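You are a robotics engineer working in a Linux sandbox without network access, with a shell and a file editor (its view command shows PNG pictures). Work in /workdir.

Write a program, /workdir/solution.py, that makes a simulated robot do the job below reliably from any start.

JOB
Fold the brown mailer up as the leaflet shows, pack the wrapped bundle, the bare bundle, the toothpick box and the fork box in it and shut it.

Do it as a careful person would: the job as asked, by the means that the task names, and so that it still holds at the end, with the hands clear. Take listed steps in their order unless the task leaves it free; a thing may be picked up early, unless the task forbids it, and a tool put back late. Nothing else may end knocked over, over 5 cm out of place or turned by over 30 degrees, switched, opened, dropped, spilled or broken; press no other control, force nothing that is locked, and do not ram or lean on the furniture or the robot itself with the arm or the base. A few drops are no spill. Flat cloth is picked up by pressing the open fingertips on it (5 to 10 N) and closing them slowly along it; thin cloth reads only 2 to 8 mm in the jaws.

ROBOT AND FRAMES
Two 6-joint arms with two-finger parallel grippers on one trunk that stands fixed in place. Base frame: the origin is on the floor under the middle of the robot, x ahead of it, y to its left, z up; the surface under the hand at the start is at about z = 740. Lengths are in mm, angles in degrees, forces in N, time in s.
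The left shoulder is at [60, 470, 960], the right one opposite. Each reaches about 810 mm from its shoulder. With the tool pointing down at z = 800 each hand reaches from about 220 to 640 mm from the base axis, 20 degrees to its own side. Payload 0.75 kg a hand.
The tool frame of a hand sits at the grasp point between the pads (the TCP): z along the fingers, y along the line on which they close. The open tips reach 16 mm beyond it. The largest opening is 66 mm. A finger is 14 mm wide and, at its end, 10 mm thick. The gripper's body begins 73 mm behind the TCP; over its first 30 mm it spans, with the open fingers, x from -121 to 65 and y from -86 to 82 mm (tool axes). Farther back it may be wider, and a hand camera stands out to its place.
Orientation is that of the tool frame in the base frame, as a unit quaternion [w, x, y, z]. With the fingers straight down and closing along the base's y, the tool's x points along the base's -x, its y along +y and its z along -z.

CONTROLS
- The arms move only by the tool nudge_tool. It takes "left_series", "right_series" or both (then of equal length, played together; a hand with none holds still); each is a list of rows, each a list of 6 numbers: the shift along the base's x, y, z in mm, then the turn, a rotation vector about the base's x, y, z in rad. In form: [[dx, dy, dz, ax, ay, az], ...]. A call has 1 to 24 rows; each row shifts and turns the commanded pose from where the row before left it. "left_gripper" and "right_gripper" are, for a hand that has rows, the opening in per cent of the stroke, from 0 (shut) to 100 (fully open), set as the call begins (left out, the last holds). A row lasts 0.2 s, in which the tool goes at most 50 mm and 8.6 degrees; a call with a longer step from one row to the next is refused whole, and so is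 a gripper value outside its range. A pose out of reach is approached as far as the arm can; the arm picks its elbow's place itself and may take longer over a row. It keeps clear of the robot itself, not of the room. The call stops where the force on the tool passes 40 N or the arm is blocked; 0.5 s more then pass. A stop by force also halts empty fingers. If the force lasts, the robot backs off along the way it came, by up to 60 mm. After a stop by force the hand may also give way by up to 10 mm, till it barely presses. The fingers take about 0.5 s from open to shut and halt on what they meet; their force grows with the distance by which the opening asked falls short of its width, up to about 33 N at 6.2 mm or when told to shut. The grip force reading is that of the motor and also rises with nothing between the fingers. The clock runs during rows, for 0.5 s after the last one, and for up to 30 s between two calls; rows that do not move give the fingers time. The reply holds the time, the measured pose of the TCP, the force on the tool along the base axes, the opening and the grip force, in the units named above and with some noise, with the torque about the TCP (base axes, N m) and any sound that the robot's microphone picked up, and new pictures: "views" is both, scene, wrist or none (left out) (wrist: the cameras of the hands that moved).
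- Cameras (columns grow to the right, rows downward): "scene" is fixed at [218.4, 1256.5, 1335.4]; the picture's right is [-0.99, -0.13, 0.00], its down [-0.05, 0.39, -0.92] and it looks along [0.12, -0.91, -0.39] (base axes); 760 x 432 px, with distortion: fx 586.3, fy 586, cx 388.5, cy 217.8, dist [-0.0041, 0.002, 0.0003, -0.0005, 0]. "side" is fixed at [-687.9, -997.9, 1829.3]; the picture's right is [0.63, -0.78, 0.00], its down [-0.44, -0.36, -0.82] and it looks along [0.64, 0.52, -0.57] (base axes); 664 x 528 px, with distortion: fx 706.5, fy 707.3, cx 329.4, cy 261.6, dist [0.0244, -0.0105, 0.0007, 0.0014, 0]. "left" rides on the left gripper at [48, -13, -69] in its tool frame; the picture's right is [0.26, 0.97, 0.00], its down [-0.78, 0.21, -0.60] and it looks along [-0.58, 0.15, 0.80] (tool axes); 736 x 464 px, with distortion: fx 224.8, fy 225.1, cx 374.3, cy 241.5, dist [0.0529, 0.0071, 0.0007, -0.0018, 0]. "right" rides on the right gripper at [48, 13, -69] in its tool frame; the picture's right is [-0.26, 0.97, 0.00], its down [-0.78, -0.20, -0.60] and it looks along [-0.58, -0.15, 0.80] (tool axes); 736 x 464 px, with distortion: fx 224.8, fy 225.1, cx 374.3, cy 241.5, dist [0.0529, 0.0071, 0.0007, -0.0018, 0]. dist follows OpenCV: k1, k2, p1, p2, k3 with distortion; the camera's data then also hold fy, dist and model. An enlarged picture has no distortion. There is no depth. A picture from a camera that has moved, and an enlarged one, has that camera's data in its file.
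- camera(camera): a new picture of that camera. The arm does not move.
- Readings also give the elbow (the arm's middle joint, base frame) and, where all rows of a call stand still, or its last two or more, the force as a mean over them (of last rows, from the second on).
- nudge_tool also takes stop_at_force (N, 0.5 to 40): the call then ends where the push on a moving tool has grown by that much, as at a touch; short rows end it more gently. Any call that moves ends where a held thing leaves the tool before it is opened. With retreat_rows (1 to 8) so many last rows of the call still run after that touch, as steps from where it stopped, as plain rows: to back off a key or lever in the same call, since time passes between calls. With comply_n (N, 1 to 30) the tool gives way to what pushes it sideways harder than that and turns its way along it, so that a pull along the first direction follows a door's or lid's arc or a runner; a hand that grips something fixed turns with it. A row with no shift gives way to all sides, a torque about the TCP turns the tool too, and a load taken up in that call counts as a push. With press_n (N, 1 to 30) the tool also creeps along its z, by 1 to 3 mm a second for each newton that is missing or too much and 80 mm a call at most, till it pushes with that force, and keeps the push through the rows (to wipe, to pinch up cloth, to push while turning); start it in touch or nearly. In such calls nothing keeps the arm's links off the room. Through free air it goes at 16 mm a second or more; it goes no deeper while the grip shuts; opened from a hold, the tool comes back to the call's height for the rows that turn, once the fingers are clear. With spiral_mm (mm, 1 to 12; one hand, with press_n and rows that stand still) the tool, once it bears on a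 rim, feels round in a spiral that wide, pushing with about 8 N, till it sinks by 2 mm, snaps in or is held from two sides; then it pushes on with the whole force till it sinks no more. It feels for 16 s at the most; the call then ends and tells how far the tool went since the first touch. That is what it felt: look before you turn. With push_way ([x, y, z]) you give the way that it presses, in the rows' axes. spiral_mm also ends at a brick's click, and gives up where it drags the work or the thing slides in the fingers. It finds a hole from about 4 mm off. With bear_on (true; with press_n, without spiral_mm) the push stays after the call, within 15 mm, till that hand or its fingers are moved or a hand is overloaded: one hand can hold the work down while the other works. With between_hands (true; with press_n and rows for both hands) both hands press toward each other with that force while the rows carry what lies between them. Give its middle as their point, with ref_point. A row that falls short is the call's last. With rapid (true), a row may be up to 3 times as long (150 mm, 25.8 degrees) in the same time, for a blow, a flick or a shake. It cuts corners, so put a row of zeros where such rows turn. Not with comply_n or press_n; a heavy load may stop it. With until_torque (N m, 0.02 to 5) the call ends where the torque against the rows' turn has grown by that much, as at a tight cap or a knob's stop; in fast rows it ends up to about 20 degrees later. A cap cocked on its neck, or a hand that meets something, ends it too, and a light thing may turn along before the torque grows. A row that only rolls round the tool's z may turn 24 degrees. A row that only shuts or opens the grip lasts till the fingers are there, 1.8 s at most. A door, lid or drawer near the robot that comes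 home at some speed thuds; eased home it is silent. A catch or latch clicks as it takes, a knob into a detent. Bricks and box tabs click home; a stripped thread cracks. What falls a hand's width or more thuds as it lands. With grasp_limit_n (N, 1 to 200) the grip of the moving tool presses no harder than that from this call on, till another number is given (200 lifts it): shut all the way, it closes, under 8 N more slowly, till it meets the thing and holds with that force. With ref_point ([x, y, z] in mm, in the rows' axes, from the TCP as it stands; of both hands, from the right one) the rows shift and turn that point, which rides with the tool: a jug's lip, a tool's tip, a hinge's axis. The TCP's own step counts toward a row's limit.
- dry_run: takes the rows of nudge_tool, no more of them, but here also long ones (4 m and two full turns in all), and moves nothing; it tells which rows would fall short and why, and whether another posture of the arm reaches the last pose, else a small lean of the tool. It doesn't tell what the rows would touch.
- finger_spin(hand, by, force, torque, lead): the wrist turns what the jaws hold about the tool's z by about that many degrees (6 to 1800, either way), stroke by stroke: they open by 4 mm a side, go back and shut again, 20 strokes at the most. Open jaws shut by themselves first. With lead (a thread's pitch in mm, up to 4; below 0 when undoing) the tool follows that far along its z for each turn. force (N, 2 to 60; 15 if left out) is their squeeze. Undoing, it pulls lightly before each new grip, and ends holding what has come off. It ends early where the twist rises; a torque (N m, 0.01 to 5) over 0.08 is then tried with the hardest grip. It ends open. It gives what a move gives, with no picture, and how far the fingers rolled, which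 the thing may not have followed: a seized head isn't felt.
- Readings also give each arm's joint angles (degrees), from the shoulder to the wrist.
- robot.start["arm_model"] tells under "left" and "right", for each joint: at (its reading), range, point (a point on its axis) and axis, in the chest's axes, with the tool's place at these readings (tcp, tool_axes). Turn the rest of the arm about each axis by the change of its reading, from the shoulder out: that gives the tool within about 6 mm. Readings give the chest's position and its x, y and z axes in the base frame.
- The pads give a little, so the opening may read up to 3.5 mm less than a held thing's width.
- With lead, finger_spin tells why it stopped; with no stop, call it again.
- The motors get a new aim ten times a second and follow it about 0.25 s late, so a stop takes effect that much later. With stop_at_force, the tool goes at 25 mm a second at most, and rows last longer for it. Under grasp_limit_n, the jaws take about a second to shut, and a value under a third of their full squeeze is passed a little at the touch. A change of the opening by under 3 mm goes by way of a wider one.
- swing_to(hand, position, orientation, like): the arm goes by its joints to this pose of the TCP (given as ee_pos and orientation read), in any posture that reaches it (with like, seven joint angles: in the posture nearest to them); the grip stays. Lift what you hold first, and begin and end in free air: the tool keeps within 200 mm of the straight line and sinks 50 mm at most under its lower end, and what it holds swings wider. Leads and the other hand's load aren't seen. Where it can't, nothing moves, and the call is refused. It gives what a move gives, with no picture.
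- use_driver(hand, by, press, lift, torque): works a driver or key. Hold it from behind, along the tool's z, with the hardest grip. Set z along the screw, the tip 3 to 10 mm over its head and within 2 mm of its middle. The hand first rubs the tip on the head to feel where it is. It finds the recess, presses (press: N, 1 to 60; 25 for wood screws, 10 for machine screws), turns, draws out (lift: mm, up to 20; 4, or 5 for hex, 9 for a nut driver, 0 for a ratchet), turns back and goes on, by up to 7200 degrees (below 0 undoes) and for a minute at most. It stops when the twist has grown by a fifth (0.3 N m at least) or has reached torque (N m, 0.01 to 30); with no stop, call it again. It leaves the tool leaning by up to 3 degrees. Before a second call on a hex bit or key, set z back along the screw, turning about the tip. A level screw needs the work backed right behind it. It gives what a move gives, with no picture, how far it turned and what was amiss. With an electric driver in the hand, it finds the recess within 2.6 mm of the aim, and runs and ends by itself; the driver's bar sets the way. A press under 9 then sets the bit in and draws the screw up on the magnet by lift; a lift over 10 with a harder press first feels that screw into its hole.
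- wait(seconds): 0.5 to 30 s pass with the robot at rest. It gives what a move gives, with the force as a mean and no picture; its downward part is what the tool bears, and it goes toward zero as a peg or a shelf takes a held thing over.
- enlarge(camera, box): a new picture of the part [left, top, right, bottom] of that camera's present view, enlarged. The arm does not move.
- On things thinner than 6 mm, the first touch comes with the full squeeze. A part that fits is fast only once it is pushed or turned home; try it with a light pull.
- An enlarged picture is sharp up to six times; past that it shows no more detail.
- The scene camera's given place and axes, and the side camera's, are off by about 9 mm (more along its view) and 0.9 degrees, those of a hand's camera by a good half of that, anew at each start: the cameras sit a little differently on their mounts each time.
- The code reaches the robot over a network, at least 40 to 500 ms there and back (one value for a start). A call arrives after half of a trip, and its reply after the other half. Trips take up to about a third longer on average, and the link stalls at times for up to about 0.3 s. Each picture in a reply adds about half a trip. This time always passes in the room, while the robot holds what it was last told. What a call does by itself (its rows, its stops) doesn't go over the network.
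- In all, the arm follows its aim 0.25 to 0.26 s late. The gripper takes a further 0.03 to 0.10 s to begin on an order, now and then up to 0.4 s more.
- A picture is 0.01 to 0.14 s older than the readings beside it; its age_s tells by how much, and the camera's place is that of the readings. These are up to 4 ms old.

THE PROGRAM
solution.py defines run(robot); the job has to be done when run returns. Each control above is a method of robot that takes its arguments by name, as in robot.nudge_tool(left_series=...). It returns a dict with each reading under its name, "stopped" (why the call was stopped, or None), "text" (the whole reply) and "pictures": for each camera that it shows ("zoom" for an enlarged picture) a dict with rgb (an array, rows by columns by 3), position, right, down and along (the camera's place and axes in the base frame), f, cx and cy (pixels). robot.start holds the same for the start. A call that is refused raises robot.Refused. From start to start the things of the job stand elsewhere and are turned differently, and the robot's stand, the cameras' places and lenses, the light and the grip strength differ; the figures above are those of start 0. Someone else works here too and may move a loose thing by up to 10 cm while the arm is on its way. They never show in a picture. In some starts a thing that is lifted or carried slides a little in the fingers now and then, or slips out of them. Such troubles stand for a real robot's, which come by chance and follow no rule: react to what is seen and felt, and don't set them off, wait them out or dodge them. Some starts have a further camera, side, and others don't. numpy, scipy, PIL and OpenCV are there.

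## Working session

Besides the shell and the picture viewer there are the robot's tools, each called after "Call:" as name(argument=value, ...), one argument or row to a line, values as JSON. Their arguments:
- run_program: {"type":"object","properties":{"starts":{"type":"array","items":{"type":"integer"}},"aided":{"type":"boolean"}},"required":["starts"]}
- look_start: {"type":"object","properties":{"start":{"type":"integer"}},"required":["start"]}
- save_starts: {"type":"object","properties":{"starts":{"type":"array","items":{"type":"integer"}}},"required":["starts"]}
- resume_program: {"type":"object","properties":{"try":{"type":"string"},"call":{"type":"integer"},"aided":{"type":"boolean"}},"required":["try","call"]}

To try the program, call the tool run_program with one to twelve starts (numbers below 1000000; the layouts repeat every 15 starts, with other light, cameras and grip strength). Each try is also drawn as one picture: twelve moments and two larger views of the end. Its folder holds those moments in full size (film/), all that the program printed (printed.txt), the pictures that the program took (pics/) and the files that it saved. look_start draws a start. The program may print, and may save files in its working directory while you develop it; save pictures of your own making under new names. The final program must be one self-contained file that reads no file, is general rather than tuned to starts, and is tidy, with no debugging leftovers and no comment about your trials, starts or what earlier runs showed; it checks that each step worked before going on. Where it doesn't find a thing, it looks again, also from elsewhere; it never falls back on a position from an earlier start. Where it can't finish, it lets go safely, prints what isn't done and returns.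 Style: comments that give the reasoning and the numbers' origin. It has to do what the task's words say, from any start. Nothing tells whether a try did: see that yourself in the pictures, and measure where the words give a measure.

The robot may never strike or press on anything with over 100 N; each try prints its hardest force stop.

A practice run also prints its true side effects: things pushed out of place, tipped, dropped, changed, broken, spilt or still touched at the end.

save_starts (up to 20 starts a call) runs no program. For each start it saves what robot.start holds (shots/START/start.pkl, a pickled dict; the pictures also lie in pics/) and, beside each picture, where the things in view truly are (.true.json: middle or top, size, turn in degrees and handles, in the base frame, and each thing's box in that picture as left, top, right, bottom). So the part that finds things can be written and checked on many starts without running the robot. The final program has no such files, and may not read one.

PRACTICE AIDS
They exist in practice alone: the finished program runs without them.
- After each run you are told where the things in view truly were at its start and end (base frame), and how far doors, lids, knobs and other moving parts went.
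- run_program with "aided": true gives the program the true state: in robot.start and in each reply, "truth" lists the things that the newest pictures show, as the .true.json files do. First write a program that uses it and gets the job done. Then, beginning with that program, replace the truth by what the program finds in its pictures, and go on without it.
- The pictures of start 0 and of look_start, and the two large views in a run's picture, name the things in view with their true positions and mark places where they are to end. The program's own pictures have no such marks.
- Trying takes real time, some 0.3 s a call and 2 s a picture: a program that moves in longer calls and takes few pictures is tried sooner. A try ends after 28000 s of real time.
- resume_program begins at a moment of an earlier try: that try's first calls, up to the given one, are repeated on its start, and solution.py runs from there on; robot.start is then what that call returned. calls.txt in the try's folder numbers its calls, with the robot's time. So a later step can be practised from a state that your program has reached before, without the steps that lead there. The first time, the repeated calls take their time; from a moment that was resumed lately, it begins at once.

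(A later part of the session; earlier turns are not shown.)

```bash
cd /workdir && cat src/a_math.py src/b_kin.py src/c_mailer.py src/d_view.py
```

```text
import time
from itertools import product
import numpy as np
import cv2
from scipy.optimize import least_squares, minimize
from scipy.spatial.transform import Rotation

HANDS = ("left", "right")
SIDE = {"left": 1.0, "right": -1.0}     # sign of y on each hand's own side
EX, EY, EZ = np.eye(3)
TABLE = 740.0
OPEN = 66.0                             # the widest opening
TIP = np.array([0.0, 0.0, 16.0])        # the middle between the fingers' ends (tool frame)
PAD_X, PAD_Y = 7.0, 9.5                 # half a finger's width, and its thickness
LEDGE = -20.5                           # tool z from which on a finger is about 10 mm stouter to each side


def unit(v):
    v = np.asarray(v, float)
    return v / np.linalg.norm(v)


def rot(axis, degrees):
    return cv2.Rodrigues(unit(axis) * np.radians(degrees))[0]


def expm(vector):
    return cv2.Rodrigues(np.asarray(vector, float))[0]


def logm(R):
    return Rotation.from_matrix(R).as_rotvec()


def pose(R=np.eye(3), p=(0, 0, 0)):
    T = np.eye(4)
    T[:3, :3], T[:3, 3] = R, p
    return T


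def inv(T):
    return pose(T[:3, :3].T, -T[:3, :3].T @ T[:3, 3])


def apply(T, points):
    return np.asarray(points, float) @ T[:3, :3].T + T[:3, 3]


def other(hand):
    return HANDS[1 - HANDS.index(hand)]


def steps(first, last, size):
    """Even steps of at most this size that lead from first to last."""
    return np.linspace(first, last, max(1, int(np.ceil(abs(last - first) / size))) + 1)[1:]


def tip_of(T):
    return apply(T, TIP)


def turn_about(point, axis, degrees):
    R = rot(axis, degrees)
    return pose(R, point - R @ point)


def blend(A, B, s):
    """The pose a share s of the way from A to B."""
    R = expm(s * logm(B[:3, :3] @ A[:3, :3].T)) @ A[:3, :3]
    return pose(R, (1 - s) * A[:3, 3] + s * B[:3, 3])


def read_pose(reply, hand):
    w, x, y, z = reply[hand + "_orientation"]
    return pose(Rotation.from_quat([x, y, z, w]).as_matrix(), reply[hand + "_ee_pos"])


def twist(x):
    """The pose of a small shift (mm) and turn (rad)."""
    return pose(expm(x[3:6]), x[:3])


def untwist(T):
    return np.concatenate([T[:3, 3], logm(T[:3, :3])])


def on_table(x, y, yaw):
    return pose(rot(EZ, yaw), (x, y, TABLE))


def yaw_of(T):
    return np.degrees(np.arctan2(T[1, 0], T[0, 0]))


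def spread(mm, degrees):
    """Six standard deviations, for a shift and a turn."""
    return np.concatenate([np.broadcast_to(mm, 3), np.radians(np.broadcast_to(degrees, 3))])


class Trouble(Exception):
    """A step did not work and could not be put right."""


class Halt(Trouble):
    """The robot stopped a move."""


class Chain:
    """An arm's kinematics. The right arm reads as the mirror image of the left one."""

    def __init__(self, start, hand):
        model = start["arm_model"][hand]
        points = np.array(model["point"])
        self.side = SIDE[hand]
        self.shoulder = points[1] + np.round(start["chest position"], -1)
        self.upper = np.linalg.norm(points[3] - points[1])
        self.fore = np.linalg.norm(points[5] - points[3])
        self.hand = np.linalg.norm(model["tcp"] - points[5])
        elbow = points[3] - points[1]
        self.crank = np.degrees(np.arctan2(np.hypot(*elbow[:2]), elbow[2])) - model["at"][1]
        self.range = np.delete(np.array(model["range"]), 2, 0)

    def frames(self, q):
        """The tool's pose, and each joint's axis and a point on it."""
        s = self.side
        R1 = rot(EZ, -s * q[0])
        elbow = self.shoulder + R1 @ rot(EY, q[1] + self.crank) @ EZ * self.upper
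        R3 = R1 @ rot(EY, q[1] + q[2])
        wrist = elbow + R3[:, 2] * self.fore
        R4 = R3 @ rot(EZ, -s * q[3])
        R5 = R4 @ rot(EY, q[4])
        R6 = R5 @ rot(EZ, -s * q[5])
        axes = np.array([-s * EZ, R1[:, 1], R1[:, 1], -s * R3[:, 2], R4[:, 1], -s * R5[:, 2]])
        points = np.array([self.shoulder, self.shoulder, elbow, wrist, wrist, wrist])
        return pose(R6, wrist + R6[:, 2] * self.hand), axes, points

    def forward(self, q):
        return self.frames(q)[0]

    def place_wrist(self, wrist):
        """The first three joints, elbow up, for a place of the wrist."""
        w = wrist - self.shoulder
        d = min(np.linalg.norm(w), self.upper + self.fore - 0.5)
        lean = np.arctan2(np.hypot(w[0], w[1]), w[2])
        a = np.arccos((self.upper ** 2 + d * d - self.fore ** 2) / (2 * self.upper * d))
        b = np.arccos((self.fore ** 2 + d * d - self.upper ** 2) / (2 * self.fore * d))
        q1 = np.degrees(lean - a) - self.crank
        return -self.side * np.degrees(np.arctan2(w[1], w[0])), q1, np.degrees(lean + b) - q1

    def inverse(self, T, flipped=False):
        """The joints for a pose. All planned poses bend the wrist the same way, so it never has to flip."""
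        s = self.side
        q0, q1, q2 = self.place_wrist(T[:3, 3] - T[:3, 2] * self.hand)
        M = (rot(EZ, -s * q0) @ rot(EY, q1 + q2)).T @ T[:3, :3]
        roll = -s * np.degrees(np.arctan2(M[1, 2], M[0, 2]))
        bend = np.degrees(np.arccos(np.clip(M[2, 2], -1, 1)))
        spin = -s * np.degrees(np.arctan2(M[2, 1], -M[2, 0]))
        wrist = (roll + 180, -bend, spin + 180) if flipped else (roll, bend, spin)
        return (np.array([q0, q1, q2, *wrist]) + 180) % 360 - 180

    def between(self, a, b, s):
        """The joints a share s of the way from a to b: the tips go straight and the wrist's joints turn evenly."""
        q = a + s * (b - a)
        tip = (1 - s) * tip_of(self.forward(a)) + s * tip_of(self.forward(b))
        for _ in range(8):
            T, axes, points = self.frames(q)
            miss = tip - tip_of(T)
            if np.linalg.norm(miss) < 0.05:
                break
            J = np.radians(np.cross(axes[:3], tip_of(T) - points[:3])).T
            q[:3] += np.linalg.solve(J.T @ J + 0.05 * np.eye(3), J.T @ miss)
        return q

    def length(self, a, b):
        """The size of a move in mm, by its fastest sixth. A degree counts as 5 mm, much as in a row's limits."""
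        poses = [self.forward(self.between(a, b, s)) for s in np.linspace(0, 1, 7)]
        change = np.array([untwist(inv(A) @ B) for A, B in zip(poses, poses[1:])])
        return max(6 * np.linalg.norm(change[:, :3], axis=1).max(),
                   30 * np.degrees(np.linalg.norm(change[:, 3:], axis=1).max()), 3 * np.abs(b - a).max())

    def margin(self, T):
        """How far a pose is inside the arm's limits: the least of the joints' room in degrees and the reach in mm."""
        q = self.inverse(T)
        reach = self.upper + self.fore - np.linalg.norm(T[:3, 3] - T[:3, 2] * self.hand - self.shoulder)
        return min(reach, (q - self.range[:, 0]).min(), (self.range[:, 1] - q).min())


# ---------------------------------------------------------------------------
# The mailer. Its frame: origin in the middle of the floor panel's underside, X toward the lid,
# Y to the left, Z up. All sizes (mm) were measured on rectified pictures of the flat blank.
# ---------------------------------------------------------------------------
CARD = 3.0
HALF_DEPTH, HALF_LENGTH, WALL = 55.5, 137.2, 56.8      # between the creases
LID_X, TUCK_X, TUCK_END = 112.3, 220.4, 272.0
EAR_Y, WING_Y, TOP_Y, INNER_Y, INNER_END = 133.8, 126.2, 194.4, 201.0, 255.0
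TAB = 3.0


def both_halves(points):
    return points + [(x, -y) for x, y in points[::-1]]


def die_cut():
    """name: (parent, point on the crease, way from the crease into the panel, outline)."""
    ear = [(58.0, EAR_Y), (58.0, 180.5), (61.5, 184.5), (94.0, 184.5), (109.0, 160.0), (110.5, EAR_Y)]
    wing = [(113.5, WING_Y), (115.5, 134.0), (121.5, 144.0), (131.0, 154.0), (144.5, 164.0), (161.0, 174.0),
            (197.0, 174.0), (213.0, WING_Y)]
    panels = {
        "floor": (None, None, None, both_halves([(-HALF_DEPTH, HALF_LENGTH), (HALF_DEPTH, HALF_LENGTH)])),
        "front": ("floor", (-HALF_DEPTH, 0), (-1, 0), both_halves(
            [(-101.0, 0.1), (-104.0, 8.0), (-112.0, 11.0), (-112.0, EAR_Y), (-HALF_DEPTH, EAR_Y)])),
        "back": ("floor", (HALF_DEPTH, 0), (1, 0), both_halves([(HALF_DEPTH, EAR_Y), (LID_X, EAR_Y)])),
        "lid": ("back", (LID_X, 0), (1, 0), both_halves([(LID_X, WING_Y), (TUCK_X, WING_Y)])),
        "tuck": ("lid", (TUCK_X, 0), (1, 0), both_halves(
            [(TUCK_X, 122.5), (251.0, 122.0), (261.5, 119.0), (269.0, 111.5), (TUCK_END, 101.0)])),
    }
    for hand, s in SIDE.items():
        for name, parent, y, outline in (
                ("front ear", "front", EAR_Y, [(-x, y) for x, y in ear]),
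                ("back ear", "back", EAR_Y, ear),
                ("wing", "lid", WING_Y, wing),
                ("outer", "floor", HALF_LENGTH, [(-56.3, HALF_LENGTH), (-56.3, TOP_Y), (56.3, TOP_Y), (56.3, HALF_LENGTH)]),
                ("top", hand + " outer", TOP_Y, [(-52.5, TOP_Y), (-52.5, INNER_Y), (52.5, INNER_Y), (52.5, TOP_Y)]),
                ("inner", hand + " top", INNER_Y, [(-52.5, INNER_Y), (-50.8, INNER_END), (50.8, INNER_END), (52.5, INNER_Y)])):
            panels[f"{hand} {name}"] = (parent, (0, s * y), (0, s), [(a, s * b) for a, b in outline])
    return panels


PANELS = die_cut()
NAMES = list(PANELS)
HINGES = NAMES[1:]
MAP_ORIGIN, MAP_SCALE = np.array([-130.0, -280.0]), 2


def panel_map():
    """The flat blank as a raster of panel numbers (-1: no card)."""
    raster = np.full((560 * MAP_SCALE, 420 * MAP_SCALE), -1, np.int16)
    for k, name in enumerate(NAMES):
        corners = (np.array(PANELS[name][3]) - MAP_ORIGIN) * MAP_SCALE
        cv2.fillPoly(raster, [np.round(corners).astype(np.int32)], k)
    return raster


PANEL_MAP = panel_map()


def panel_at(flat):
    cell = np.round(np.clip((flat[..., :2] - MAP_ORIGIN) * MAP_SCALE, 0, np.array(PANEL_MAP.shape[::-1]) - 1))
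    cell = cell.astype(int)
    return PANEL_MAP[cell[..., 1], cell[..., 0]]


def panel_poses(frame, angles):
    """For each panel the pose that takes its flat coordinates (z = 0 in mid-card) to the base frame."""
    poses = {"floor": frame @ pose(p=(0, 0, CARD / 2))}
    for name in HINGES:
        parent, point, way, _ = PANELS[name]
        poses[name] = poses[parent] @ turn_about(np.append(point, 0.0), np.cross(np.append(way, 0), EZ),
                                                 angles.get(name, 0.0))
    return poses


def edge_samples(spacing=7.0):
    """Points along every panel's rim: panel number, flat place, outward normal, and whether it is a cut edge."""
    rows = []
    for k, name in enumerate(NAMES):
        corners = np.array(PANELS[name][3], float)
        for a, b in zip(corners, np.roll(corners, -1, 0)):
            length = np.linalg.norm(b - a)
            if length < 6:
                continue
            normal = np.array([b[1] - a[1], a[0] - b[0]]) / length
            if panel_at((a + b) / 2 + 1.5 * normal) == k:
                normal = -normal
            count = max(1, int(length / spacing))
            for s in (np.arange(count) + 0.5) / count:
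                point = a + s * (b - a)
                beyond = panel_at(point + 1.2 * normal)
                joined = beyond >= 0 and (PANELS[NAMES[beyond]][0] == name or PANELS[name][0] == NAMES[beyond])
                rows.append([k, *point, *normal, not joined])
    return np.array(rows)


RIM = edge_samples()


# ---------------------------------------------------------------------------
# Pictures
# ---------------------------------------------------------------------------
class View:
    """One picture, made free of distortion, with its camera's pose (x right, y down, z along)."""

    def __init__(self, picture):
        rgb = np.ascontiguousarray(picture["rgb"], np.uint8)
        self.K = np.array([[picture["f"], 0, picture["cx"]], [0, picture.get("fy", picture["f"]), picture["cy"]], [0, 0, 1]])
        if picture.get("dist") is not None:
            rgb = cv2.undistort(rgb, self.K, np.array(picture["dist"], float))
        axes = np.array([picture["right"], picture["down"], picture["along"]], float).T
        self.given = pose(Rotation.from_matrix(axes).as_matrix(), picture["position"])
        self.pose = self.given
        self.rgb = rgb
        self.size = np.array(rgb.shape[1::-1])
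        # Logarithms turn shade and colour cast into plain offsets; the 6 tames the grain in the dark.
        log = np.log(cv2.GaussianBlur(rgb.astype(np.float32), (0, 0), 0.7) + 6)
        self.light = log.mean(2)
        self.warm = log[..., 0] - log[..., 2]
        self.green = log[..., 1] - (log[..., 0] + log[..., 2]) / 2
        self.bright = np.percentile(self.light, 90)
        self.dark = self.bright - 1.15

    def project(self, points, camera=None):
        c = apply(inv(self.pose if camera is None else camera), points)
        depth = np.maximum(c[..., 2:], 1.0)
        return c[..., :2] / depth * self.K[[0, 1], [0, 1]] + self.K[:2, 2], c[..., 2]

    def rays(self, pixels):
        xy = (np.asarray(pixels, float) - self.K[:2, 2]) / self.K[[0, 1], [0, 1]]
        return np.concatenate([xy, np.ones_like(xy[..., :1])], -1) @ self.pose[:3, :3].T

    def on_plane(self, pixels, z):
        rays = self.rays(pixels)
        return self.pose[:3, 3] + rays * ((z - self.pose[2, 3]) / rays[..., 2:])

    def inside(self, pixels, border=0):
        return ((pixels >= border) & (pixels <= self.size - 1 - border)).all(-1)


def sample(image, pixels):
    pixels = np.asarray(pixels, np.float32)
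    if not pixels.size:
        return np.zeros(pixels.shape[:-1] + image.shape[2:], image.dtype)
    flat = pixels.reshape(-1, pixels.shape[-2], 2)
    return cv2.remap(image, flat[..., 0], flat[..., 1], cv2.INTER_LINEAR,
                     borderMode=cv2.BORDER_REPLICATE).reshape(pixels.shape[:-1] + image.shape[2:])


def cast(poses, origin, rays):
    """For rays from one origin: the first panel hit (-1: none), and at what multiple of the ray."""
    first = np.full(rays.shape[:-1], -1)
    reach = np.full(rays.shape[:-1], np.inf)
    for k, name in enumerate(NAMES):
        T = poses[name]
        o, d = (origin - T[:3, 3]) @ T[:3, :3], rays @ T[:3, :3]
        t = -o[2] / np.where(np.abs(d[..., 2]) < 1e-9, 1e-9, d[..., 2])
        hit = (t > 0) & (t < reach) & (panel_at(o + t[..., None] * d) == k)
        first[hit], reach[hit] = k, t[hit]
    return first, reach
```

```bash
cd /workdir && cat src/f_arm.py src/g_calib.py src/h_job.py
```

```text
# ---------------------------------------------------------------------------
# Moving the arms
# ---------------------------------------------------------------------------
# A joint rests behind its command by sag and friction. In degrees, fitted to logged free moves:
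# SAG per N m of the arm's own weight, and DRAG plus LOAD_DRAG per N m against the way it last turned.
SAG = np.array([0, 0.2, 0.083, 0.3, 0.18, 0])
DRAG = np.array([0.17, 0.62, 0.0, 0.15, 0.28, 0.18])
LOAD_DRAG = np.array([0, 0.08, 0.15, 0, 0, 0])
GIVE = 1 / np.array([2.4, 4.6, 4.0, 0.9, 1.4, 0.3])       # degrees per N m from outside
NO_PUSH = np.zeros(3)


class Arm:
    """Turns wanted true poses into commanded ones, and readings into true poses."""

    def __init__(self, start, hand):
        self.name = hand
        self.chain = Chain(start, hand)
        self.offset = np.zeros(6)        # true joint angles less their readings
        view = View(start["pictures"][hand])
        self.tint = table_tint(view)
        self.given_mount = inv(read_pose(start, hand)) @ view.given
        self.mount = self.given_mount    # the camera in the tool frame
        self.update(start)
        self.trim = np.zeros(6)          # what is learnt of the lag beyond the fitted figures
        self.out_of_step = False         # whether the robot's commanded pose may differ from `sent`
        self.rebase()

    def update(self, reply):
        self.joints = self.chain.inverse(read_pose(reply, self.name), reply[self.name + "_joint angles"][5] < 0)
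        self.opening = reply[self.name + "_opening"]
        self.force = np.array(reply[self.name + "_ft_force"])

    @property
    def pose(self):
        return self.chain.forward(self.joints + self.offset)

    @property
    def goal(self):
        return self.chain.forward(self.aim + self.offset)

    def weight_torque(self, q):
        """N m at each joint, from rough link masses (kg) of an arm of this size."""
        T, axes, points = self.chain.frames(q)
        elbow, wrist = points[2], points[3]
        links = ((0.8, 0.69 * elbow + 0.31 * points[0], 2), (0.32, 0.65 * elbow + 0.35 * wrist, 3),
                 (0.41, 0.15 * elbow + 0.85 * wrist, 4), (0.72, apply(T, [-8, 0, -100]), 6))
        torque = np.zeros(6)
        for mass, centre, carried_by in links:
            torque[:carried_by] += (np.cross(centre - points, -0.00981 * mass * EZ) * axes).sum(1)[:carried_by]
        return torque

    def command(self, q):
        load = self.weight_torque(q)
        T, axes, points = self.chain.frames(q)
        effort = (np.cross(tip_of(T) - points, self.push / 1000) * axes).sum(1)
        friction = self.heading * (DRAG + LOAD_DRAG * np.abs(load - effort))
        return self.chain.forward(q - SAG * load + GIVE * effort + friction + self.trim)

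    def rebase(self, pushing=False):
        """At the start and after a stop the robot is told to stay just where it is. A call that ends on a row
        out of reach leaves it pushing, with a command that can only be found again in free air."""
        self.aim = self.joints.copy()    # the readings that the last row asked for
        if pushing:
            self.out_of_step = True
        else:
            self.heading = np.zeros(6)   # -1..1: which way each joint last turned
            self.push = NO_PUSH          # N that the fingertips are to put on what they touch
        self.sent = self.command(self.aim)

    def row(self, joints, push):
        """The row that brings the arm to these true joint angles, pushing there with that force."""
        q = joints - self.offset
        self.heading = np.clip(self.heading + (q - self.aim) / 0.15, -1, 1)
        self.aim, self.push = q, push
        before, self.sent = self.sent, self.command(q)
        return [*(self.sent[:3, 3] - before[:3, 3]), *logm(self.sent[:3, :3] @ before[:3, :3].T)]


def hand_pose(place, along, across, point=TIP):
    """The TCP pose with the tool's `point` at `place`, the fingers pointing `along`, the camera toward `across`."""
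    z = unit(along)
    x = unit(across - z * np.dot(across, z))
    R = np.column_stack([x, np.cross(z, x), z])
    return pose(R, place - R @ point)


class Rig:
    """Both arms, moved together along paths of true poses."""

    def __init__(self, robot):
        self.robot = robot
        self.arms = {hand: Arm(robot.start, hand) for hand in HANDS}
        self.reply = robot.start

    def move(self, paths, speed=120.0, grip=None, free=(), pause=0, **options):
        """Runs each hand through its list of poses, or of (pose, push); the k-th ones are reached together.

        Hands named in `free` end in free air, so what they miss their aim by is learnt as trim.
        """
        paths = {hand: [w if isinstance(w, tuple) else (w, NO_PUSH) for w in (path if isinstance(path, list) else [path])]
                 for hand, path in paths.items()}
        plan = {hand: [(arm.aim + arm.offset, arm.push)] for hand, arm in self.arms.items()}
        for k in range(max(map(len, paths.values()), default=1)):
            legs, rows = {}, 1
            for hand, arm in self.arms.items():
                a, pushed = plan[hand][-1]
                b, push = a, pushed
                if k < len(paths.get(hand, ())):
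                    T, push = paths[hand][k]
                    if arm.chain.margin(T) < 0:
                        raise Trouble(f"the {hand} arm does not reach far enough")
                    b = arm.chain.inverse(T)
                legs[hand] = a, b, pushed, push
                # A row lasts 0.2 s and changes a push by 3 N at most.
                rows = max(rows, arm.chain.length(a, b) / (0.2 * speed), np.linalg.norm(push - pushed) / 3)
            for hand, (a, b, pushed, push) in legs.items():
                plan[hand] += [(self.arms[hand].chain.between(a, b, s), pushed + s * (push - pushed))
                               for s in steps(0, 1, 1 / (rows - 0.05))]
        plan = {hand: rows[1:] + rows[-1:] * pause for hand, rows in plan.items()}
        PLAN(self, plan, speed, grip)
        rows = []
        for step in zip(plan["left"], plan["right"]):
            row = np.array([self.arms[hand].row(*aim) for hand, aim in zip(HANDS, step)])
            # Where joints turn back, the allowance for friction can carry a row past its limits (50 mm, 0.15 rad).
            parts = int(max(np.linalg.norm(row[:, :3], axis=1).max() / 49, np.linalg.norm(row[:, 3:], axis=1).max() / 0.147)) + 1
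            rows += [row / parts] * parts
        for first in range(0, len(rows), 24):
            call = {hand + "_series": np.array(rows[first:first + 24])[:, k].tolist() for k, hand in enumerate(HANDS)}
            if first == 0:
                call.update({hand + "_gripper": float(np.clip(100 * mm / OPEN, 0, 100)) for hand, mm in (grip or {}).items()})
            self.take(self.robot.nudge_tool(**call, **options))
            TRACE(self, HANDS)
            if self.reply["stopped"] or "hand out of reach" in self.reply["text"]:
                for arm in self.arms.values():
                    arm.rebase(pushing=not self.reply["stopped"])
                raise Halt(self.reply["stopped"] or "an arm fell short")
        for hand in free:
            arm = self.arms[hand]
            if arm.out_of_step:
                arm.sent, arm.out_of_step = arm.command(arm.joints), False
            else:
                arm.trim += 0.6 * np.clip(arm.aim - arm.joints, -0.6, 0.6)

    def take(self, reply):
        self.reply = reply
        self.clicks = getattr(self, "clicks", 0) + sum(line.count("click") for line in reply["text"].split("\n") if line.startswith("heard"))
        for arm in self.arms.values():
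            arm.update(reply)

    def wait(self, seconds):
        for part in np.diff([*range(0, seconds, 30), seconds]):
            self.take(self.robot.wait(seconds=float(part)))

    def set_grip(self, hand, mm):
        """The fingers take up to a second, delays included; rows that stand still give them that time."""
        self.move({}, grip={hand: mm}, pause=3)

    def back_off(self, hand, mm):
        """The pose that far back along the fingers."""
        return self.arms[hand].goal @ pose(p=(0, 0, -mm))


# ---------------------------------------------------------------------------
# Calibration: the flat blank is a target of known shape for the hand cameras
# ---------------------------------------------------------------------------
OFFSET_SD = np.array([1.0, 1.5, 1.5, 2.5, 2.5, 2.5])      # degrees; together the task's 2 to 6
STILL = spread(0, 0)


def sight_blank(view):
    """A camera's pose in the flat blank's frame and the information on it, or None if the blank is not clear."""
    frame, agreement = find_blank(view)
    if agreement < 0.5:
        return None
    fit = Fit([view], frame, {}, STILL, {}, [spread(20, 4)], (20, 14, 10, 6, 4, 3, 3))
    if fit.matched.sum() < 60 or fit.share < 0.6:
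        return None
    return inv(frame) @ view.pose, fit.evidence[-6:, -6:]


def calibrate(arms, sightings, mounts, frames):
    """Sets the arms' joint offsets and camera mounts; returns the blank's frames.

    A sighting is (hand, joint readings, number of the blank's frame, camera pose in it, information).
    """
    # The joints' play lets a camera lie about 0.7 mm and 0.12 degrees off any rigid model.
    play = np.diag(spread(0.7, 0.12) ** 2)
    roots = [np.linalg.cholesky(np.linalg.inv(np.linalg.inv(s[4] + 1e-4 * np.linalg.inv(play)) + play)).T for s in sightings]

    def unpack(x):
        hands = {hand: (x[12 * k:][:6], mounts[hand][0] @ twist(x[12 * k + 6:])) for k, hand in enumerate(HANDS)}
        return hands, [frame @ twist([*x[24 + 3 * k:][:2], 0, 0, 0, x[26 + 3 * k]]) for k, frame in enumerate(frames)]

    def misses(x):
        hands, placed = unpack(x)
        out = [root @ untwist(inv(placed[k] @ seen) @ arms[hand].chain.forward(q + hands[hand][0]) @ hands[hand][1])
               for root, (hand, q, k, seen, _) in zip(roots, sightings)]
        for k, hand in enumerate(HANDS):
            out += [x[12 * k:][:6] / OFFSET_SD, np.linalg.cholesky(mounts[hand][1]).T @ x[12 * k + 6:][:6]]
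        return np.concatenate(out)
    result = least_squares(misses, np.zeros(24 + 3 * len(frames)), loss="soft_l1", f_scale=2.0, x_scale="jac")
    hands, placed = unpack(result.x)
    for hand in HANDS:
        arms[hand].offset, arms[hand].mount = hands[hand]
    return placed, np.linalg.norm(result.fun[:6 * len(sightings)].reshape(-1, 6), axis=1)


PARK = (-50, 255, 115)
# Tip, way of the fingers and side of the camera, from which a hand sees its half of the mailer past its open fingers.
LOOKOUTS = (((-70, 150, 170), (0.4, -0.4, -1), (-1, 0.7, 0)), ((-20, 260, 200), (0, -0.5, -1), (-0.3, 1, 0)))


class Cell(Rig):
    """The arms together with what is known of the cameras and the mailer."""

    def __init__(self, robot):
        super().__init__(robot)
        self.frame = None                # the mailer's pose on the table
        self.angles = dict.fromkeys(HINGES + ["rock"], 0.0)
        self.scene_start = View(robot.start["pictures"]["scene"])
        self.scene = self.scene_start.given      # the scene camera's true pose, once it is calibrated

    def at(self, hand, place, along=(0, 0, -1), across=(-1, 0, 0), point=TIP):
        """A hand's pose, given in the mailer's frame as for the left hand and mirrored for the right one."""
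        mirror = np.array([1, SIDE[hand], 1])
        return self.frame @ hand_pose(mirror * place, mirror * along, mirror * across, mirror * point)

    def on(self, hand, panel, angles, place, along, across, point=TIP, frame=None):
        """The same in the flat coordinates of a panel, with the creases at these angles."""
        mirror = np.array([1, SIDE[hand], 1])
        poses = panel_poses(self.frame if frame is None else frame, {**self.angles, **angles})
        return poses[panel] @ hand_pose(mirror * place, mirror * along, mirror * across, mirror * point)

    def shifted(self, T, *shift):
        return pose(p=self.frame[:3, :3] @ shift) @ T

    def parked(self, hand, like=None):
        """Upright beside the mailer, where the hand has room to roll; rolled as it is for the pose `like`."""
        arm = self.arms[hand]
        T = self.at(hand, PARK)
        T[:2, 3] = np.clip(T[:2, 3] * (1, SIDE[hand]), (290, 200), (400, 400)) * (1, SIDE[hand])
        q, w = arm.chain.inverse(T), arm.chain.inverse(arm.goal if like is None else like)
        q[5] = np.clip(w[5] + w[3] * np.cos(np.radians(w[4])), -170, 170)
        return arm.chain.forward(q)

    def park(self, *hands):
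        self.move({hand: self.parked(hand) for hand in hands}, speed=170, free=hands)

    def travel(self, goals, opening=0.0):
        self.move({hand: [self.parked(hand), self.parked(hand, T), T] for hand, T in goals.items()}, speed=170,
                  grip=dict.fromkeys(goals, opening), free=goals)

    def withdraw(self):
        """Lets go and takes both hands out of the work: back along the fingers, up, outward and then to the side.
        The lower hand goes last, as it may be holding the mailer down against a sprung flap."""
        for hand in sorted(HANDS, key=lambda hand: -tip_of(self.arms[hand].pose)[2]):
            arm = self.arms[hand]
            for _ in range(3):
                try:
                    self.move({hand: arm.goal}, pause=3, grip={hand: min(arm.opening + 10, OPEN)} if arm.opening > 1 else None)
                    T = next(T for T in (self.back_off(hand, 45), self.shifted(arm.goal, 0, 0, 30), arm.goal) if arm.chain.margin(T) >= 0)
                    _, y, z = apply(inv(self.frame), tip_of(T))
                    up = self.shifted(T, 0, 0, max(0, 100 - z))
                    out = self.shifted(up, 0, SIDE[hand] * max(0, 230 - SIDE[hand] * y), 0)
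                    self.move({hand: [T for T in (T, up, out) if arm.chain.margin(T) >= 0]}, speed=70)
                    self.park(hand)
                    break
                except Halt:
                    continue

    def hand_view(self, hand):
        view = View(self.robot.camera(camera=hand)["pictures"][hand])
        view.pose, view.tint = self.arms[hand].pose @ self.arms[hand].mount, self.arms[hand].tint
        return view

    def scene_view(self, width=640.0):
        """The mailer's part of the scene camera's picture, enlarged."""
        whole = self.scene_start
        middle, depth = whole.project(apply(self.frame, (50, 0, 50)), self.scene)
        half = whole.size / whole.size[0] * width / 2 / depth * whole.K[0, 0]
        middle = np.clip(middle, half, whole.size - half)
        view = View(self.robot.enlarge(camera="scene", box=[int(v) for v in (*(middle - half), *(middle + half))])["pictures"]["zoom"])
        view.pose, view.tint = self.scene @ inv(whole.given) @ view.given, table_tint(whole)
        return view

    def look(self, hands, expected=None, mishaps=(), tolerance=0.09):
        """Measures the mailer from where these hands are and with the scene camera. `expected` holds the angles that
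        the last step should have left, `mishaps` those that it may have left. Tells whether the mailer was made out."""
        views = [self.hand_view(hand) for hand in hands] + [self.scene_view()]
        states = [(self.frame, {**self.angles, **angles}) for angles in ([expected, {}, *mishaps] if expected else [{}])]
        loose = [name for name in expected or () if name != "rock"]
        SHOT(self, views, states, loose)
        state, misfit = find_mailer(views, states, loose)
        LOOKED(self, state, misfit, expected or {})
        if misfit < tolerance:
            self.frame, self.angles = state
        return misfit < tolerance

    def shows(self, hand, angles):
        """Whether the pictures fit these angles better than those last measured."""
        shape = Silhouette([self.hand_view(hand), self.scene_view()], self.frame)
        LOG("shows", shape.score((self.frame, {**self.angles, **angles})) - shape.score((self.frame, self.angles)), ANG(self.robot.last))
        return shape.score((self.frame, {**self.angles, **angles})) > shape.score((self.frame, self.angles))

    def inspect(self, expected=None, mishaps=()):
        for lookout in LOOKOUTS:
            self.travel({hand: self.at(hand, *lookout) for hand in HANDS}, OPEN)
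            if self.look(HANDS, expected, mishaps):
                return
        raise Trouble("the mailer is not as expected, and its shape cannot be made out")

    def until(self, what, done, action, expected=None, mishaps=(), tries=3):
        """Repeats a step, with a look after each try, till it has worked."""
        for _ in range(tries):
            if done():
                return
            LOG("STEP", what, "t=%.0f" % self.reply["time_s"])
            try:
                action()
            except Trouble as halt:
                LOG("HALT", halt)
                self.withdraw()
            self.inspect(expected, mishaps)
            SAVE(self, what.replace(" ", "_"))
        if not done():
            raise Trouble(f"could not {what}")

    def slide(self, target):
        """Clamps the mailer between the two hands and slides it: flat by the back ears' edges, else by its side walls."""
        flat = self.angles["back"] < 45
        x, y, z, lean, down = (78, 184.5, -1, -0.1, 3) if flat else (0, 141, 24, 0.7, 0)
        edge, level = TIP - PAD_Y * EY, dict.fromkeys(HANDS, z)

        def clamp(gap, up=0.0, squeeze=0.0):
            return {hand: (self.at(hand, (x, y + gap, level[hand] + up), (0, -lean, -1), -EX, edge),
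                           -SIDE[hand] * squeeze * self.frame[:3, 1] - down * (up == 0) * EZ) for hand in HANDS}
        self.travel({hand: T for hand, (T, _) in clamp(14, 25).items()})
        self.move({hand: (T, 2.5 * push) for hand, (T, push) in clamp(12).items()}, speed=25)
        if flat:
            level.update({hand: np.clip(apply(self.arms[hand].pose, TIP - SIDE[hand] * PAD_Y * EY)[2] - TABLE, -6, 3) for hand in HANDS})
        self.move({hand: [clamp(12)[hand], clamp(0, 0, 5)[hand]] for hand in HANDS}, speed=20)
        LOG("clamp", level["left"], level["right"], *[(tip_of(a.pose) - tip_of(a.goal)) @ self.frame[:3, :3] for a in self.arms.values()])
        start, path = self.frame, []
        for s in steps(0, 1, 0.2):
            self.frame = blend(start, target, s)
            path.append(clamp(0, 0, 5))
        self.move({hand: [stage[hand] for stage in path] for hand in HANDS}, speed=30)
        self.move({hand: [clamp(*stage)[hand] for stage in ((0, 0), (10, 2), (14, 25))] for hand in HANDS}, speed=50)

    def lies_at(self, target, mm, degrees):
        off = inv(target) @ self.frame
        return np.linalg.norm(off[:2, 3]) < mm and abs(yaw_of(off)) < degrees

    def line_up(self, target):
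        self.until("line up the mailer", lambda: self.lies_at(target, 8, 2.5), lambda: self.slide(target))

    def survey(self):
        """Finds the blank and calibrates both arms and the scene camera on it. Tells whether all pictures agree."""
        stations = (((-30, 170, 190), (0, 0, -1), (-1, 0.6, 0)), ((-70, 140, 120), (0.35, -0.2, -1), (-1, 0.1, 0)),
                    ((10, 200, 120), (0, -0.5, -1), (-0.2, 1, 0)), ((-70, 200, 90), (0.1, -0.4, -1), (-0.8, 0.8, 0)),
                    ((-40, 130, 110), (-0.1, 0, -1), (-1, -0.3, 0)), LOOKOUTS[0])
        sightings, views = [], {hand: [] for hand in HANDS}
        for station in stations:
            self.move({hand: self.at(hand, *station) for hand in HANDS}, free=HANDS, pause=1)
            for hand in HANDS:
                view = self.hand_view(hand)
                views[hand].append(view)
                seen = sight_blank(view)
                if seen:
                    sightings.append((hand, self.arms[hand].joints, 0, *seen))
        if min(sum(sighting[0] == hand for sighting in sightings) for hand in HANDS) < 3:
            return False
        mounts = {hand: fit_mount(views[hand], self.arms[hand].given_mount) for hand in HANDS}
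        (self.frame,), misses = calibrate(self.arms, sightings, mounts, [self.frame])
        LOG("survey", len(sightings), misses, self.frame[:2, 3], yaw_of(self.frame), *[self.arms[h].offset for h in HANDS])
        for _ in range(2):
            view = self.scene_view()
            seen = sight_blank(view)
            if seen:
                self.scene = self.frame @ seen[0] @ inv(view.given) @ self.scene_start.given
                return np.median(misses) < 5
            self.park(*HANDS)
        return False

    def find(self):
        """Finds the flat blank, by either hand's camera or the scene camera, and surveys it."""
        views = [View(self.robot.start["pictures"][camera]) for camera in (*HANDS, "scene")]
        for _ in range(3):
            self.frame, agreement = max(map(find_blank, views), key=lambda found: found[1] > 0.5)
            LOG("find", agreement)
            if agreement > 0.3 and self.survey():
                return
            self.move({hand: hand_pose((330, SIDE[hand] * 150, TABLE + 240), -EZ, -EX) for hand in HANDS}, free=HANDS)
            views = [self.hand_view(hand) for hand in HANDS[::-1]]
        raise Trouble("the flat mailer cannot be made out")
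```

```bash
cd /workdir && cat src/l_lid.py src/m_main.py src/e_things.py; cat tmp/t_carry.py; cat exp/e_carry.py exp/full.py
```

```text
FORK = 42.0
ABOVE = (10, 0, 175), (0.36, -0.15, -1), EX


class Lid(Packer):
    def hold_front(self, hand):
        """Holds the floor down in the strip along the front wall that the packed things leave free."""
        T = self.at(hand, (-35, 0, CARD), (-0.06, -0.2, -1), EX)
        self.travel({hand: self.shifted(T, 0, 0, 85)})
        self.hold_down(hand, T, 22.0)

    def wing_finger(self, hand, angle, gap=0.0):
        """The shut fingers' end against a wing's outer face, and the push that turns the wing."""
        load = np.interp(angle, (0, 15, 45, 90, 135), (0, 0.6, 0.5, 0.2, -0.6))
        angles = {**self.angles, f"{hand} wing": angle, "lid": self.angles["lid"] + 8 * load,
                  "back": self.angles["back"] + 6 * max(load, 0)}
        wing = panel_poses(self.frame, angles)[f"{hand} wing"]
        R = self.at(hand, (0, 0, 0), (np.interp(angle, (0, 135), (-0.35, 0.4)), -1, -0.3), EZ)[:3, :3]
        stout = np.abs(wing[:3, 2] @ R[:, :2]) @ (PAD_X, PAD_Y)
        place = apply(wing, (176, SIDE[hand] * (WING_Y + 36), -CARD / 2 - stout - gap))
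        return pose(R, place - R @ TIP), wing[:3, 2] * np.interp(angle, (0, 15, 90, 135, 150), (0, 4, 3, 4, 6))

    def fold_wing(self, hand, angle):
        rest = self.angles[f"{hand} wing"]
        self.park(hand)
        self.hold_front(other(hand))
        first = self.wing_finger(hand, rest, 14)[0]
        self.move({hand: [pose(p=(0, 0, 40)) @ first @ pose(p=(0, 0, -60)), first]}, grip={hand: 0}, free=[hand])
        self.move({hand: [self.wing_finger(hand, a) for a in steps(rest, angle, 10)]}, speed=40)
        self.wait(15)
        LOG(hand, "wing", angle, ANG(self.reply))
        self.move({hand: [self.wing_finger(hand, a)[0] for a in steps(angle, 68, 13)]}, speed=50)
        self.move({hand: self.back_off(hand, 60)}, speed=90)
        self.park(hand)
        self.leave_floor(other(hand))

    def fold_wings(self):
        aims = dict.fromkeys(HANDS, 130.0)
        for _ in range(4):
            for hand in ("right", "left"):
                name = f"{hand} wing"
                if self.angles[name] > 81:
                    continue
                LOG("STEP", name, "t=%.0f" % self.reply["time_s"])
                try:
                    self.fold_wing(hand, aims[hand])
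                except Halt:
                    self.withdraw()
                self.inspect({name: 86.0, "back": 88.0})
                self.park("right")
                self.travel({"left": self.at("left", *ABOVE)}, OPEN)
                self.look(["left"], {name: self.angles[name]})
                self.move({"left": self.shifted(self.arms["left"].goal, -60, 0, 0)})
                if self.angles[name] > 55:
                    aims[hand] = min(aims[hand] + (88 - self.angles[name]) / 0.6, 155)
                SAVE(self, name.replace(" ", "_"))
        if min(self.angles[f"{hand} wing"] for hand in HANDS) < 77:
            raise Trouble("could not fold the lid's wings")

    def backstop(self, gap=0.0, up=0.0):
        """The right fingers' end on the table behind the back wall, the hand leaning away from the lid and its wing."""
        return self.at("right", (68 + gap, 103, 6.5 + up), (-0.5, -0.65, -1), (-0.42, -1, 0))

    def set_backstop(self):
        self.travel({"right": self.shifted(self.backstop(20, 15), 0, -70, 30)})
        self.move({"right": self.backstop(14, 15)}, free=["right"])
        self.move({"right": [self.backstop(0, 3), (self.backstop(), -15 * EZ)]}, speed=25)

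    def tuck_grip(self, lid, tuck, back=0.0):
        angles = {"lid": lid, "tuck": tuck, "back": max(self.angles["back"], np.interp(lid, (0, 15), (80, 90)))}
        return self.on("left", "tuck", angles, (TUCK_X + 28, 102 + back, 0), -EY, EX)

    def break_lid(self):
        lid, tuck = self.angles["lid"], self.angles["tuck"]
        self.travel({"left": self.tuck_grip(lid, tuck, 45)}, 44)
        self.move({"left": self.tuck_grip(lid, tuck)}, speed=60)
        self.pinch("left")
        self.move({"left": [(self.tuck_grip(lid + s * (16 - lid), tuck + s * (80 - tuck)), -10 * EZ) for s in steps(0, 1, 0.1)]}, speed=50)
        self.wait(10)
        self.move({"left": [(self.tuck_grip(c, np.interp(c, (25, 54), (80, 60))), -np.interp(c, (16, 40), (10, 5)) * EZ)
                            for c in steps(16, 54, 6)]}, speed=30)
        self.wait(12)
        self.move({"left": [self.tuck_grip(54 - 22 * s, 60 - 14 * s) for s in steps(0, 1, 0.2)]}, speed=50)
        self.set_grip("left", 22)
        self.move({"left": self.tuck_grip(32, 46, 50)}, speed=60)
        self.move({"left": self.at("left", (-50, 240, 190))})

    def fork(self, place, lean, tip):
        """The left hand with its jaws along X and its wrist toward the robot; `tip` is a point between the fingers'
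        ends, in mm from their middle toward the lid."""
        return self.at("left", place, (np.tan(np.radians(lean)), -0.15, -1), EY, TIP + tip * EY)

    def on_tuck(self, hinge, lid, tuck, lean, down):
        """The near finger's end on the tuck's outer face, and its push. Lid and tuck are given by their
        directions, counted from the mailer's X over the top."""
        def way(angle):
            return np.array([np.cos(np.radians(angle)), 0, np.sin(np.radians(angle))])
        proud = CARD / 2 + PAD_Y * max(0, np.sin(np.radians(180 + lean - tuck)))
        place = hinge + (TUCK_X - LID_X) * way(lid) + 23 * way(tuck) - proud * way(tuck + 90)
        return self.fork(place, lean, -FORK / 2), self.frame[:3, :3] @ (7 * way(tuck + 90) + down * way(tuck))

    def close_lid(self):
        way, stop = self.frame[:3, 0], self.arms["right"].goal
        lid = self.angles["back"] + self.angles["lid"]
        tuck = lid + self.angles["tuck"]
        free = np.array([HALF_DEPTH + WALL * np.cos(np.radians(self.angles["back"])), -98, WALL + 1])
        hinge = np.array([apply(inv(self.frame), tip_of(stop))[0] - 9.5, -98, WALL + 1])
        first = self.on_tuck(free, lid, tuck, 20, 0)[0]
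        self.move({"left": [self.at("left", (-50, 230, 220), across=EY), pose(p=35 * EZ) @ first]}, speed=170, grip={"left": FORK}, free=["left"])
        self.move({"left": pose(p=4 * EZ) @ first}, speed=40)
        stages = [(free + s * (hinge - free), lid + s * (142 - lid), tuck + s * (240 - tuck), 20 - 8 * s, 2) for s in steps(0, 1, 0.25)]
        stages += [(hinge, a, a + 110, a - 143, down) for a, down in ((146, 4), (151, 6), (157, 6), (163, 6))]
        for stage in stages:
            T, push = self.on_tuck(*stage)
            self.lean_on({"left": (T, push), "right": (stop, -15 * EZ - way * max(0, 0.8 * push @ way))}, speed=25)
            LOG(np.array(stage[1:]), "err", (tip_of(self.arms["left"].pose) - tip_of(T)) @ self.frame[:3, :3], ANG(self.reply))
        if not self.look([], {"lid": 72.0, "tuck": 104.0}) or self.angles["lid"] + self.angles["tuck"] < 165:
            raise Halt("the tuck is not inside the front wall")
        far = apply(inv(self.frame) @ self.arms["left"].pose, TIP + FORK / 2 * EY)
        self.lean_on({"left": (self.fork(far, 0, FORK / 2), 2 * way - 6 * EZ), "right": (stop, -15 * EZ)}, speed=25)
        LOG("eased", far, ANG(self.reply))
        self.press_lid(far, FORK / 2, 60)

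    def press_lid(self, place, tip, opening):
        for z, force in ((place[2] - 2, 5), (60, 7), (58, 16)):
            self.lean_on({"left": (self.fork((place[0] - 3, place[1], z), 0, tip), -force * EZ)}, speed=20, grip={"left": opening})
        LOG("err", (tip_of(self.arms["left"].pose) - tip_of(self.arms["left"].goal)) @ self.frame[:3, :3], ANG(self.reply))
        self.wait(30)
        T = self.arms["left"].goal
        self.lean_on({"left": T}, speed=30)
        self.lean_on({"left": pose(p=50 * EZ) @ T}, speed=30)

    def shut(self):
        self.park("left")
        if self.angles["back"] + self.angles["lid"] > 154 and self.angles["lid"] + self.angles["tuck"] > 160:
            self.travel({"left": self.fork((-20, -20, 125), 0, 0), "right": self.parked("right")})
            self.press_lid((-20, -20, 100), 0, 0)
            return
        self.set_backstop()
        stop = self.arms["right"].goal
        if self.angles["lid"] < 25 or self.angles["tuck"] < 35:
            self.break_lid()
            if not self.look(["left"], {"lid": 32.0, "tuck": 45.0}) or self.angles["lid"] < 20:
                raise Halt("the lid has not stayed bent")
            SAVE(self, "broken")
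        self.close_lid()
        self.move({"right": [stop, self.shifted(stop, 8, -40, 25)]}, speed=30)
        self.move({"right": self.shifted(stop, 8, -130, 90)})


class Job(Lid):
    def prepare(self):
        self.find()
        BIAS(self)
        self.line_up(self.berth())

    def stand(self, *names):
        return lambda: min(self.angles[name] for name in names) > UPRIGHT

    def fold(self):
        self.until("fold the front and back walls", self.stand("front", "back"), self.fold_long_walls,
                   {"front": 77.0, "back": 77.0, "rock": 0.0},
                   [dict(front=f, back=b, rock=r) for f, b, r in ((1, 32, 32), (66, 30, 30), (1, 1, 0), (77, 45, 0))])
        for hand in HANDS:
            ears = f"{hand} front ear", f"{hand} back ear"
            self.until(f"fold the {hand} ears", self.stand(*ears), lambda: self.fold_ears(hand), dict.fromkeys(ears, 80.0))
        for hand in ("right", "left"):
            locked = {f"{hand} outer": 89.5, f"{hand} top": 84.0, f"{hand} inner": 95.0, "front": 83.5, "back": 83.5, f"{hand} front ear": 89.5, f"{hand} back ear": 89.5}
            self.until(f"lock the {hand} side", lambda: self.angles[f"{hand} outer"] > 84, lambda: self.fold_side(hand), locked)

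    def fill(self):
        for thing, place in zip(THINGS, PLACES):
            self.pack(thing, place)
        SAVE(self, "packed")

    def close(self):
        self.line_up(on_table(361, 35, 4))
        self.fold_wings()
        self.until("shut the lid", lambda: self.angles["back"] + self.angles["lid"] > 174, self.shut,
                   {"lid": 91.0, "tuck": 88.0}, [{"lid": 70.0, "tuck": 100.0}, {"lid": 48.0, "tuck": 60.0}], 4)


# ---------------------------------------------------------------------------
# The four things. Each is a painted cuboid; its frame has x along it and its origin in its middle.
# ---------------------------------------------------------------------------
# Colours as (warm, green) above the bare table's, read from wrist pictures, and the share to which blur may pale them.
COLOURS = {"table": (0.01, 0.005, 0), "card": (0.42, 0.02, 0.5), "white": (-0.1, -0.035, 0.9), "purple": (-0.06, -0.22, 0.7),
           "orange": (0.58, 0.03, 0.9), "bamboo": (0.52, 0.115, 0.5), "red": (0.86, -0.44, 0.6), "green": (-0.24, 0.36, 0.5),
           "yellow": (1.3, 0.45, 0.37), "blue": (-1.4, -0.1, 0.25)}
LABEL = len(COLOURS)


class Thing:
    def __init__(self, name, hand, size, body, mark, mark_span=None, dot=None):
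        self.name, self.hand, self.size = name, hand, np.array(size, float)
        self.body, self.mark = list(COLOURS).index(body), list(COLOURS).index(mark)
        self.mark_span, self.dot = mark_span, dot

    def paint(self, points):
        """The colour numbers of points on the surface. The boxes bear a pale label inside a 4.5 mm rim."""
        x, y, z = points.T
        colour = np.full(len(points), self.body)
        top = z > self.size[2] / 2 - 0.01
        if self.mark_span:
            colour[(x > self.mark_span[0]) & (x < self.mark_span[1])] = self.mark
        else:
            colour[top & (np.abs(points[:, :2]) < self.size[:2] / 2 - 4.5).all(1)] = LABEL
        if self.dot:
            colour[top & (np.hypot(x - self.dot, y) < 7.7)] = list(COLOURS).index("orange")
        return colour

    def hits(self, T, eye, rays):
        """Which rays meet the thing at the pose T, and the colours there."""
        o, d = (eye - T[:3, 3]) @ T[:3, :3], rays @ T[:3, :3] + 1e-9
        middle, half = -o / d, np.abs(self.size / 2 / d)
        enter = (middle - half).max(1)
        hit = (enter < (middle + half).min(1)) & (enter > 0)
        return hit, self.paint(o + enter[hit, None] * d[hit])

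    def corners(self, T, room=0.0):
        signs = np.array([(x, y, z) for x in np.linspace(-1, 1, 9) for y in (-1, 1) for z in (-1, 1)])
        return apply(T, signs * (self.size / 2 + room))


# Sizes and markings (mm) as measured on rectified pictures, in the order of packing.
THINGS = [Thing("wrapped bundle", "left", (240, 26, 20), "white", "purple", (-121, -79), dot=-46.5),
          Thing("bare bundle", "right", (205, 25, 20), "bamboo", "red", (5, 35)),
          Thing("toothpick box", "left", (72, 40, 20), "green", "green"),
          Thing("fork box", "right", (98, 40, 20), "yellow", "yellow")]


def colour_shares(view, pixels, tint):
    """For each pixel, how likely each colour is; all zero where it is too dark to tell."""
    chroma = np.stack([sample(view.warm, pixels), sample(view.green, pixels)], -1) - tint
    full, palest = np.hsplit(np.array(list(COLOURS.values()), np.float32), [2])
    nearest = np.clip(chroma @ full.T / (full ** 2).sum(1), palest[:, 0], 1)[..., None] * full
    odds = (1 + ((chroma[..., None, :] - nearest) ** 2).sum(-1) / 0.05 ** 2) ** -3
    return odds / odds.sum(-1, keepdims=True) * (sample(view.light, pixels) > view.dark - 0.3)[..., None]


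class Match:
    """Scores poses of a thing, near some first ones, by the pixels that they would explain in some pictures."""

    def __init__(self, thing, views, poses, room):
        self.thing, self.parts = thing, []
        for view in views:
            pixels, depth = view.project(np.concatenate([thing.corners(T, room) for T in poses]))
            mask = np.zeros(view.size[::-1], np.uint8)
            if (depth > 10).any():
                cv2.fillConvexPoly(mask, cv2.convexHull(np.clip(pixels[depth > 10], -9999, 9999).astype(np.int32)), 1)
            pixels = np.argwhere(mask)[:, ::-1].astype(float)
            pixels = pixels[np.random.default_rng(0).permutation(len(pixels))[:9000]]
            share = colour_shares(view, pixels, view.tint)
            lit = share.sum(1) > 0
            gain = np.column_stack([share - 0.4, -0.5 * share[:, thing.mark]])[lit]
            self.parts.append((view.pose[:3, 3], view.rays(pixels[lit]), gain))

    def gains(self, T):
        found = [(gain[hit, colour], colour) for eye, rays, gain in self.parts for hit, colour in [self.thing.hits(T, eye, rays)]]
        return [np.concatenate(column) for column in zip(*found)]

    def score(self, T):
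        gain, colour = self.gains(T)
        return (gain * np.where(colour == self.thing.body, 1, 2)).sum()

    def quality(self, T, marks=True):
        """The lesser of the shares of the body and of the markings that have their colours."""
        gain, colour = self.gains(T)
        groups = [gain[colour == self.thing.body], gain[(colour != self.thing.body) & (colour != LABEL)]][:2 if marks and self.thing.mark_span else 1]
        return min(group.mean() + 0.4 if len(group) > 12 else 0.0 for group in groups)

    def refine(self, T, moves):
        """The best pose within the span of these first moves (rows of shift and turn in the thing's frame)."""
        for scale in (1.0, 0.4):
            def moved(x):
                return T @ twist(scale * x @ moves)
            corner = np.vstack([np.zeros(len(moves)), np.eye(len(moves))])
            T = moved(minimize(lambda x: -self.score(moved(x)), corner[0], method="Nelder-Mead",
                               options={"initial_simplex": corner, "xatol": 0.05, "fatol": np.inf}).x)
        return T


LYING = np.diag(spread(6, 5))[[0, 1, 5]]
IN_JAWS = np.diag(spread(4, 3))[[0, 1, 2, 4]]


def find_thing(thing, view, level, guess=None):
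    """The thing's pose, lying flat on that level, and how well it fits. The search starts at the guess, then
    at its marking's colour."""
    cell, corner = 2.5, np.array([220.0, -640.0])
    grid = np.stack(np.meshgrid(corner[0] + cell * np.arange(220), corner[1] + cell * np.arange(512), [level + thing.size[2]]), -1)[:, :, 0]
    pixels, depth = view.project(grid)
    marked = (colour_shares(view, pixels, view.tint)[..., thing.mark] > 0.5) & view.inside(pixels) & (depth > 20)
    _, _, stats, middles = cv2.connectedComponentsWithStats(cv2.dilate(marked.astype(np.uint8), np.ones((5, 5), np.uint8)))
    firsts = [] if guess is None else [guess]
    for k in 1 + np.argsort(-stats[1:, cv2.CC_STAT_AREA])[:3]:
        centre = np.append(corner + cell * middles[k], level + thing.size[2] / 2)
        turns = [pose(rot(EZ, yaw), centre) @ pose(p=-np.mean(thing.mark_span or 0) * EX) for yaw in range(0, 360, 5)]
        firsts.append(max(turns, key=Match(thing, [view], turns, 0).score))
    best = (None, 0.0)
    for T in firsts:
        match = Match(thing, [view], [T], 16)
        T = match.refine(T, LYING)
        best = max(best, (T, match.quality(T)), key=lambda found: found[1])
        if best[1] > 0.7:
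            break
    return best
exec(open('/workdir/tmp/fake.py').read())
j=fake(Job,sorted(glob.glob('/workdir/runs/080_start311/ck_*.pkl'))[-1]); th=THINGS[0]; hand='left'; a=j.arms[hand]
T=pose(rot(EZ,-114+90),(442,320,750)); G=j.grasp(th,T)[0]; held=inv(G)@T
up=pose(p=95*EZ)@G; outward = max(0, 275 - abs(apply(inv(j.frame), tip_of(up))[1]))*j.frame[:3, 1]
P=[pose(p=outward) @ up, j.carrying(hand, held, CARRY_X - 10, 275, CARRY_Z, 12), j.carrying(hand, held, CARRY_X, 0, CARRY_Z, 12)]
Q=[a.chain.inverse(T) for T in P]; print(np.round(Q)); PP=panel_poses(j.frame,j.angles)
for k,n in ((0,8),(1,8)):
  for s in steps(0,1,1/n):
    q=a.chain.between(Q[k],Q[k+1],s); F=a.chain.forward(q); B=inv(j.frame)@F@held
    pts=apply(F@held,np.array([(x,y,z) for x in np.linspace(-120,120,49) for y in (-13,13) for z in (-10,10)]))
    print(k,round(s,2),np.round(apply(B,[(-120,0,0),(120,0,0)])).tolist(),card_gap(pts,PP),min((card_gap(c,PP)+(n,) for n,c in cloud(hand,a.chain,q,25).items())))


def go(robot):
    j=LOAD(Job,robot,'/workdir/runs/080_start311/'+CK); QUIET[0]=0; CHECK[0]=0
    th=THINGS[0]; j.park(*HANDS); T=j.seek(th); hand="left"; held=j.pick(hand,th,T)
    up = pose(p=(CARRY_Z - 10) * EZ) @ j.arms[hand].goal
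    j.move({hand: up}, speed=80)
    outward = max(0, 275 - abs(apply(inv(j.frame), tip_of(up))[1])) * SIDE[hand] * j.frame[:3, 1]
    a=j.arms[hand]; P=[pose(p=outward) @ up, j.carrying(hand, held, CARRY_X - 10, 275, CARRY_Z, 12), j.carrying(hand, held, CARRY_X, 0, CARRY_Z, 12)]
    Q=[a.chain.inverse(T) for T in P]; LOG(*Q); j.move({hand:P[0]})
    for k,n in ((0,3),(1,5)):
        for s in steps(0,1,1/n):
            j.move({hand:a.chain.forward(a.chain.between(Q[k],Q[k+1],s))},speed=130); LOG(THING_ERR(j,th,None))
            if (k,round(s*n)) in ((0,2),(0,3),(1,1),(1,2),(1,3),(1,4)): SNAP(j,'%d %.2f'%(k,s),(0,100,80),700)
CK='ck_242.pkl'


def go(robot):
    j=Job(Counting(robot)); JOB.append(j); QUIET[0]=1; CHECK[0]=0
    j.prepare(); j.fold(); j.fill(); j.close()
    LOG('END',*[THING_ERR(j,t,None) for t in THINGS],'real %.0f'%(time.time()-_T0))
```

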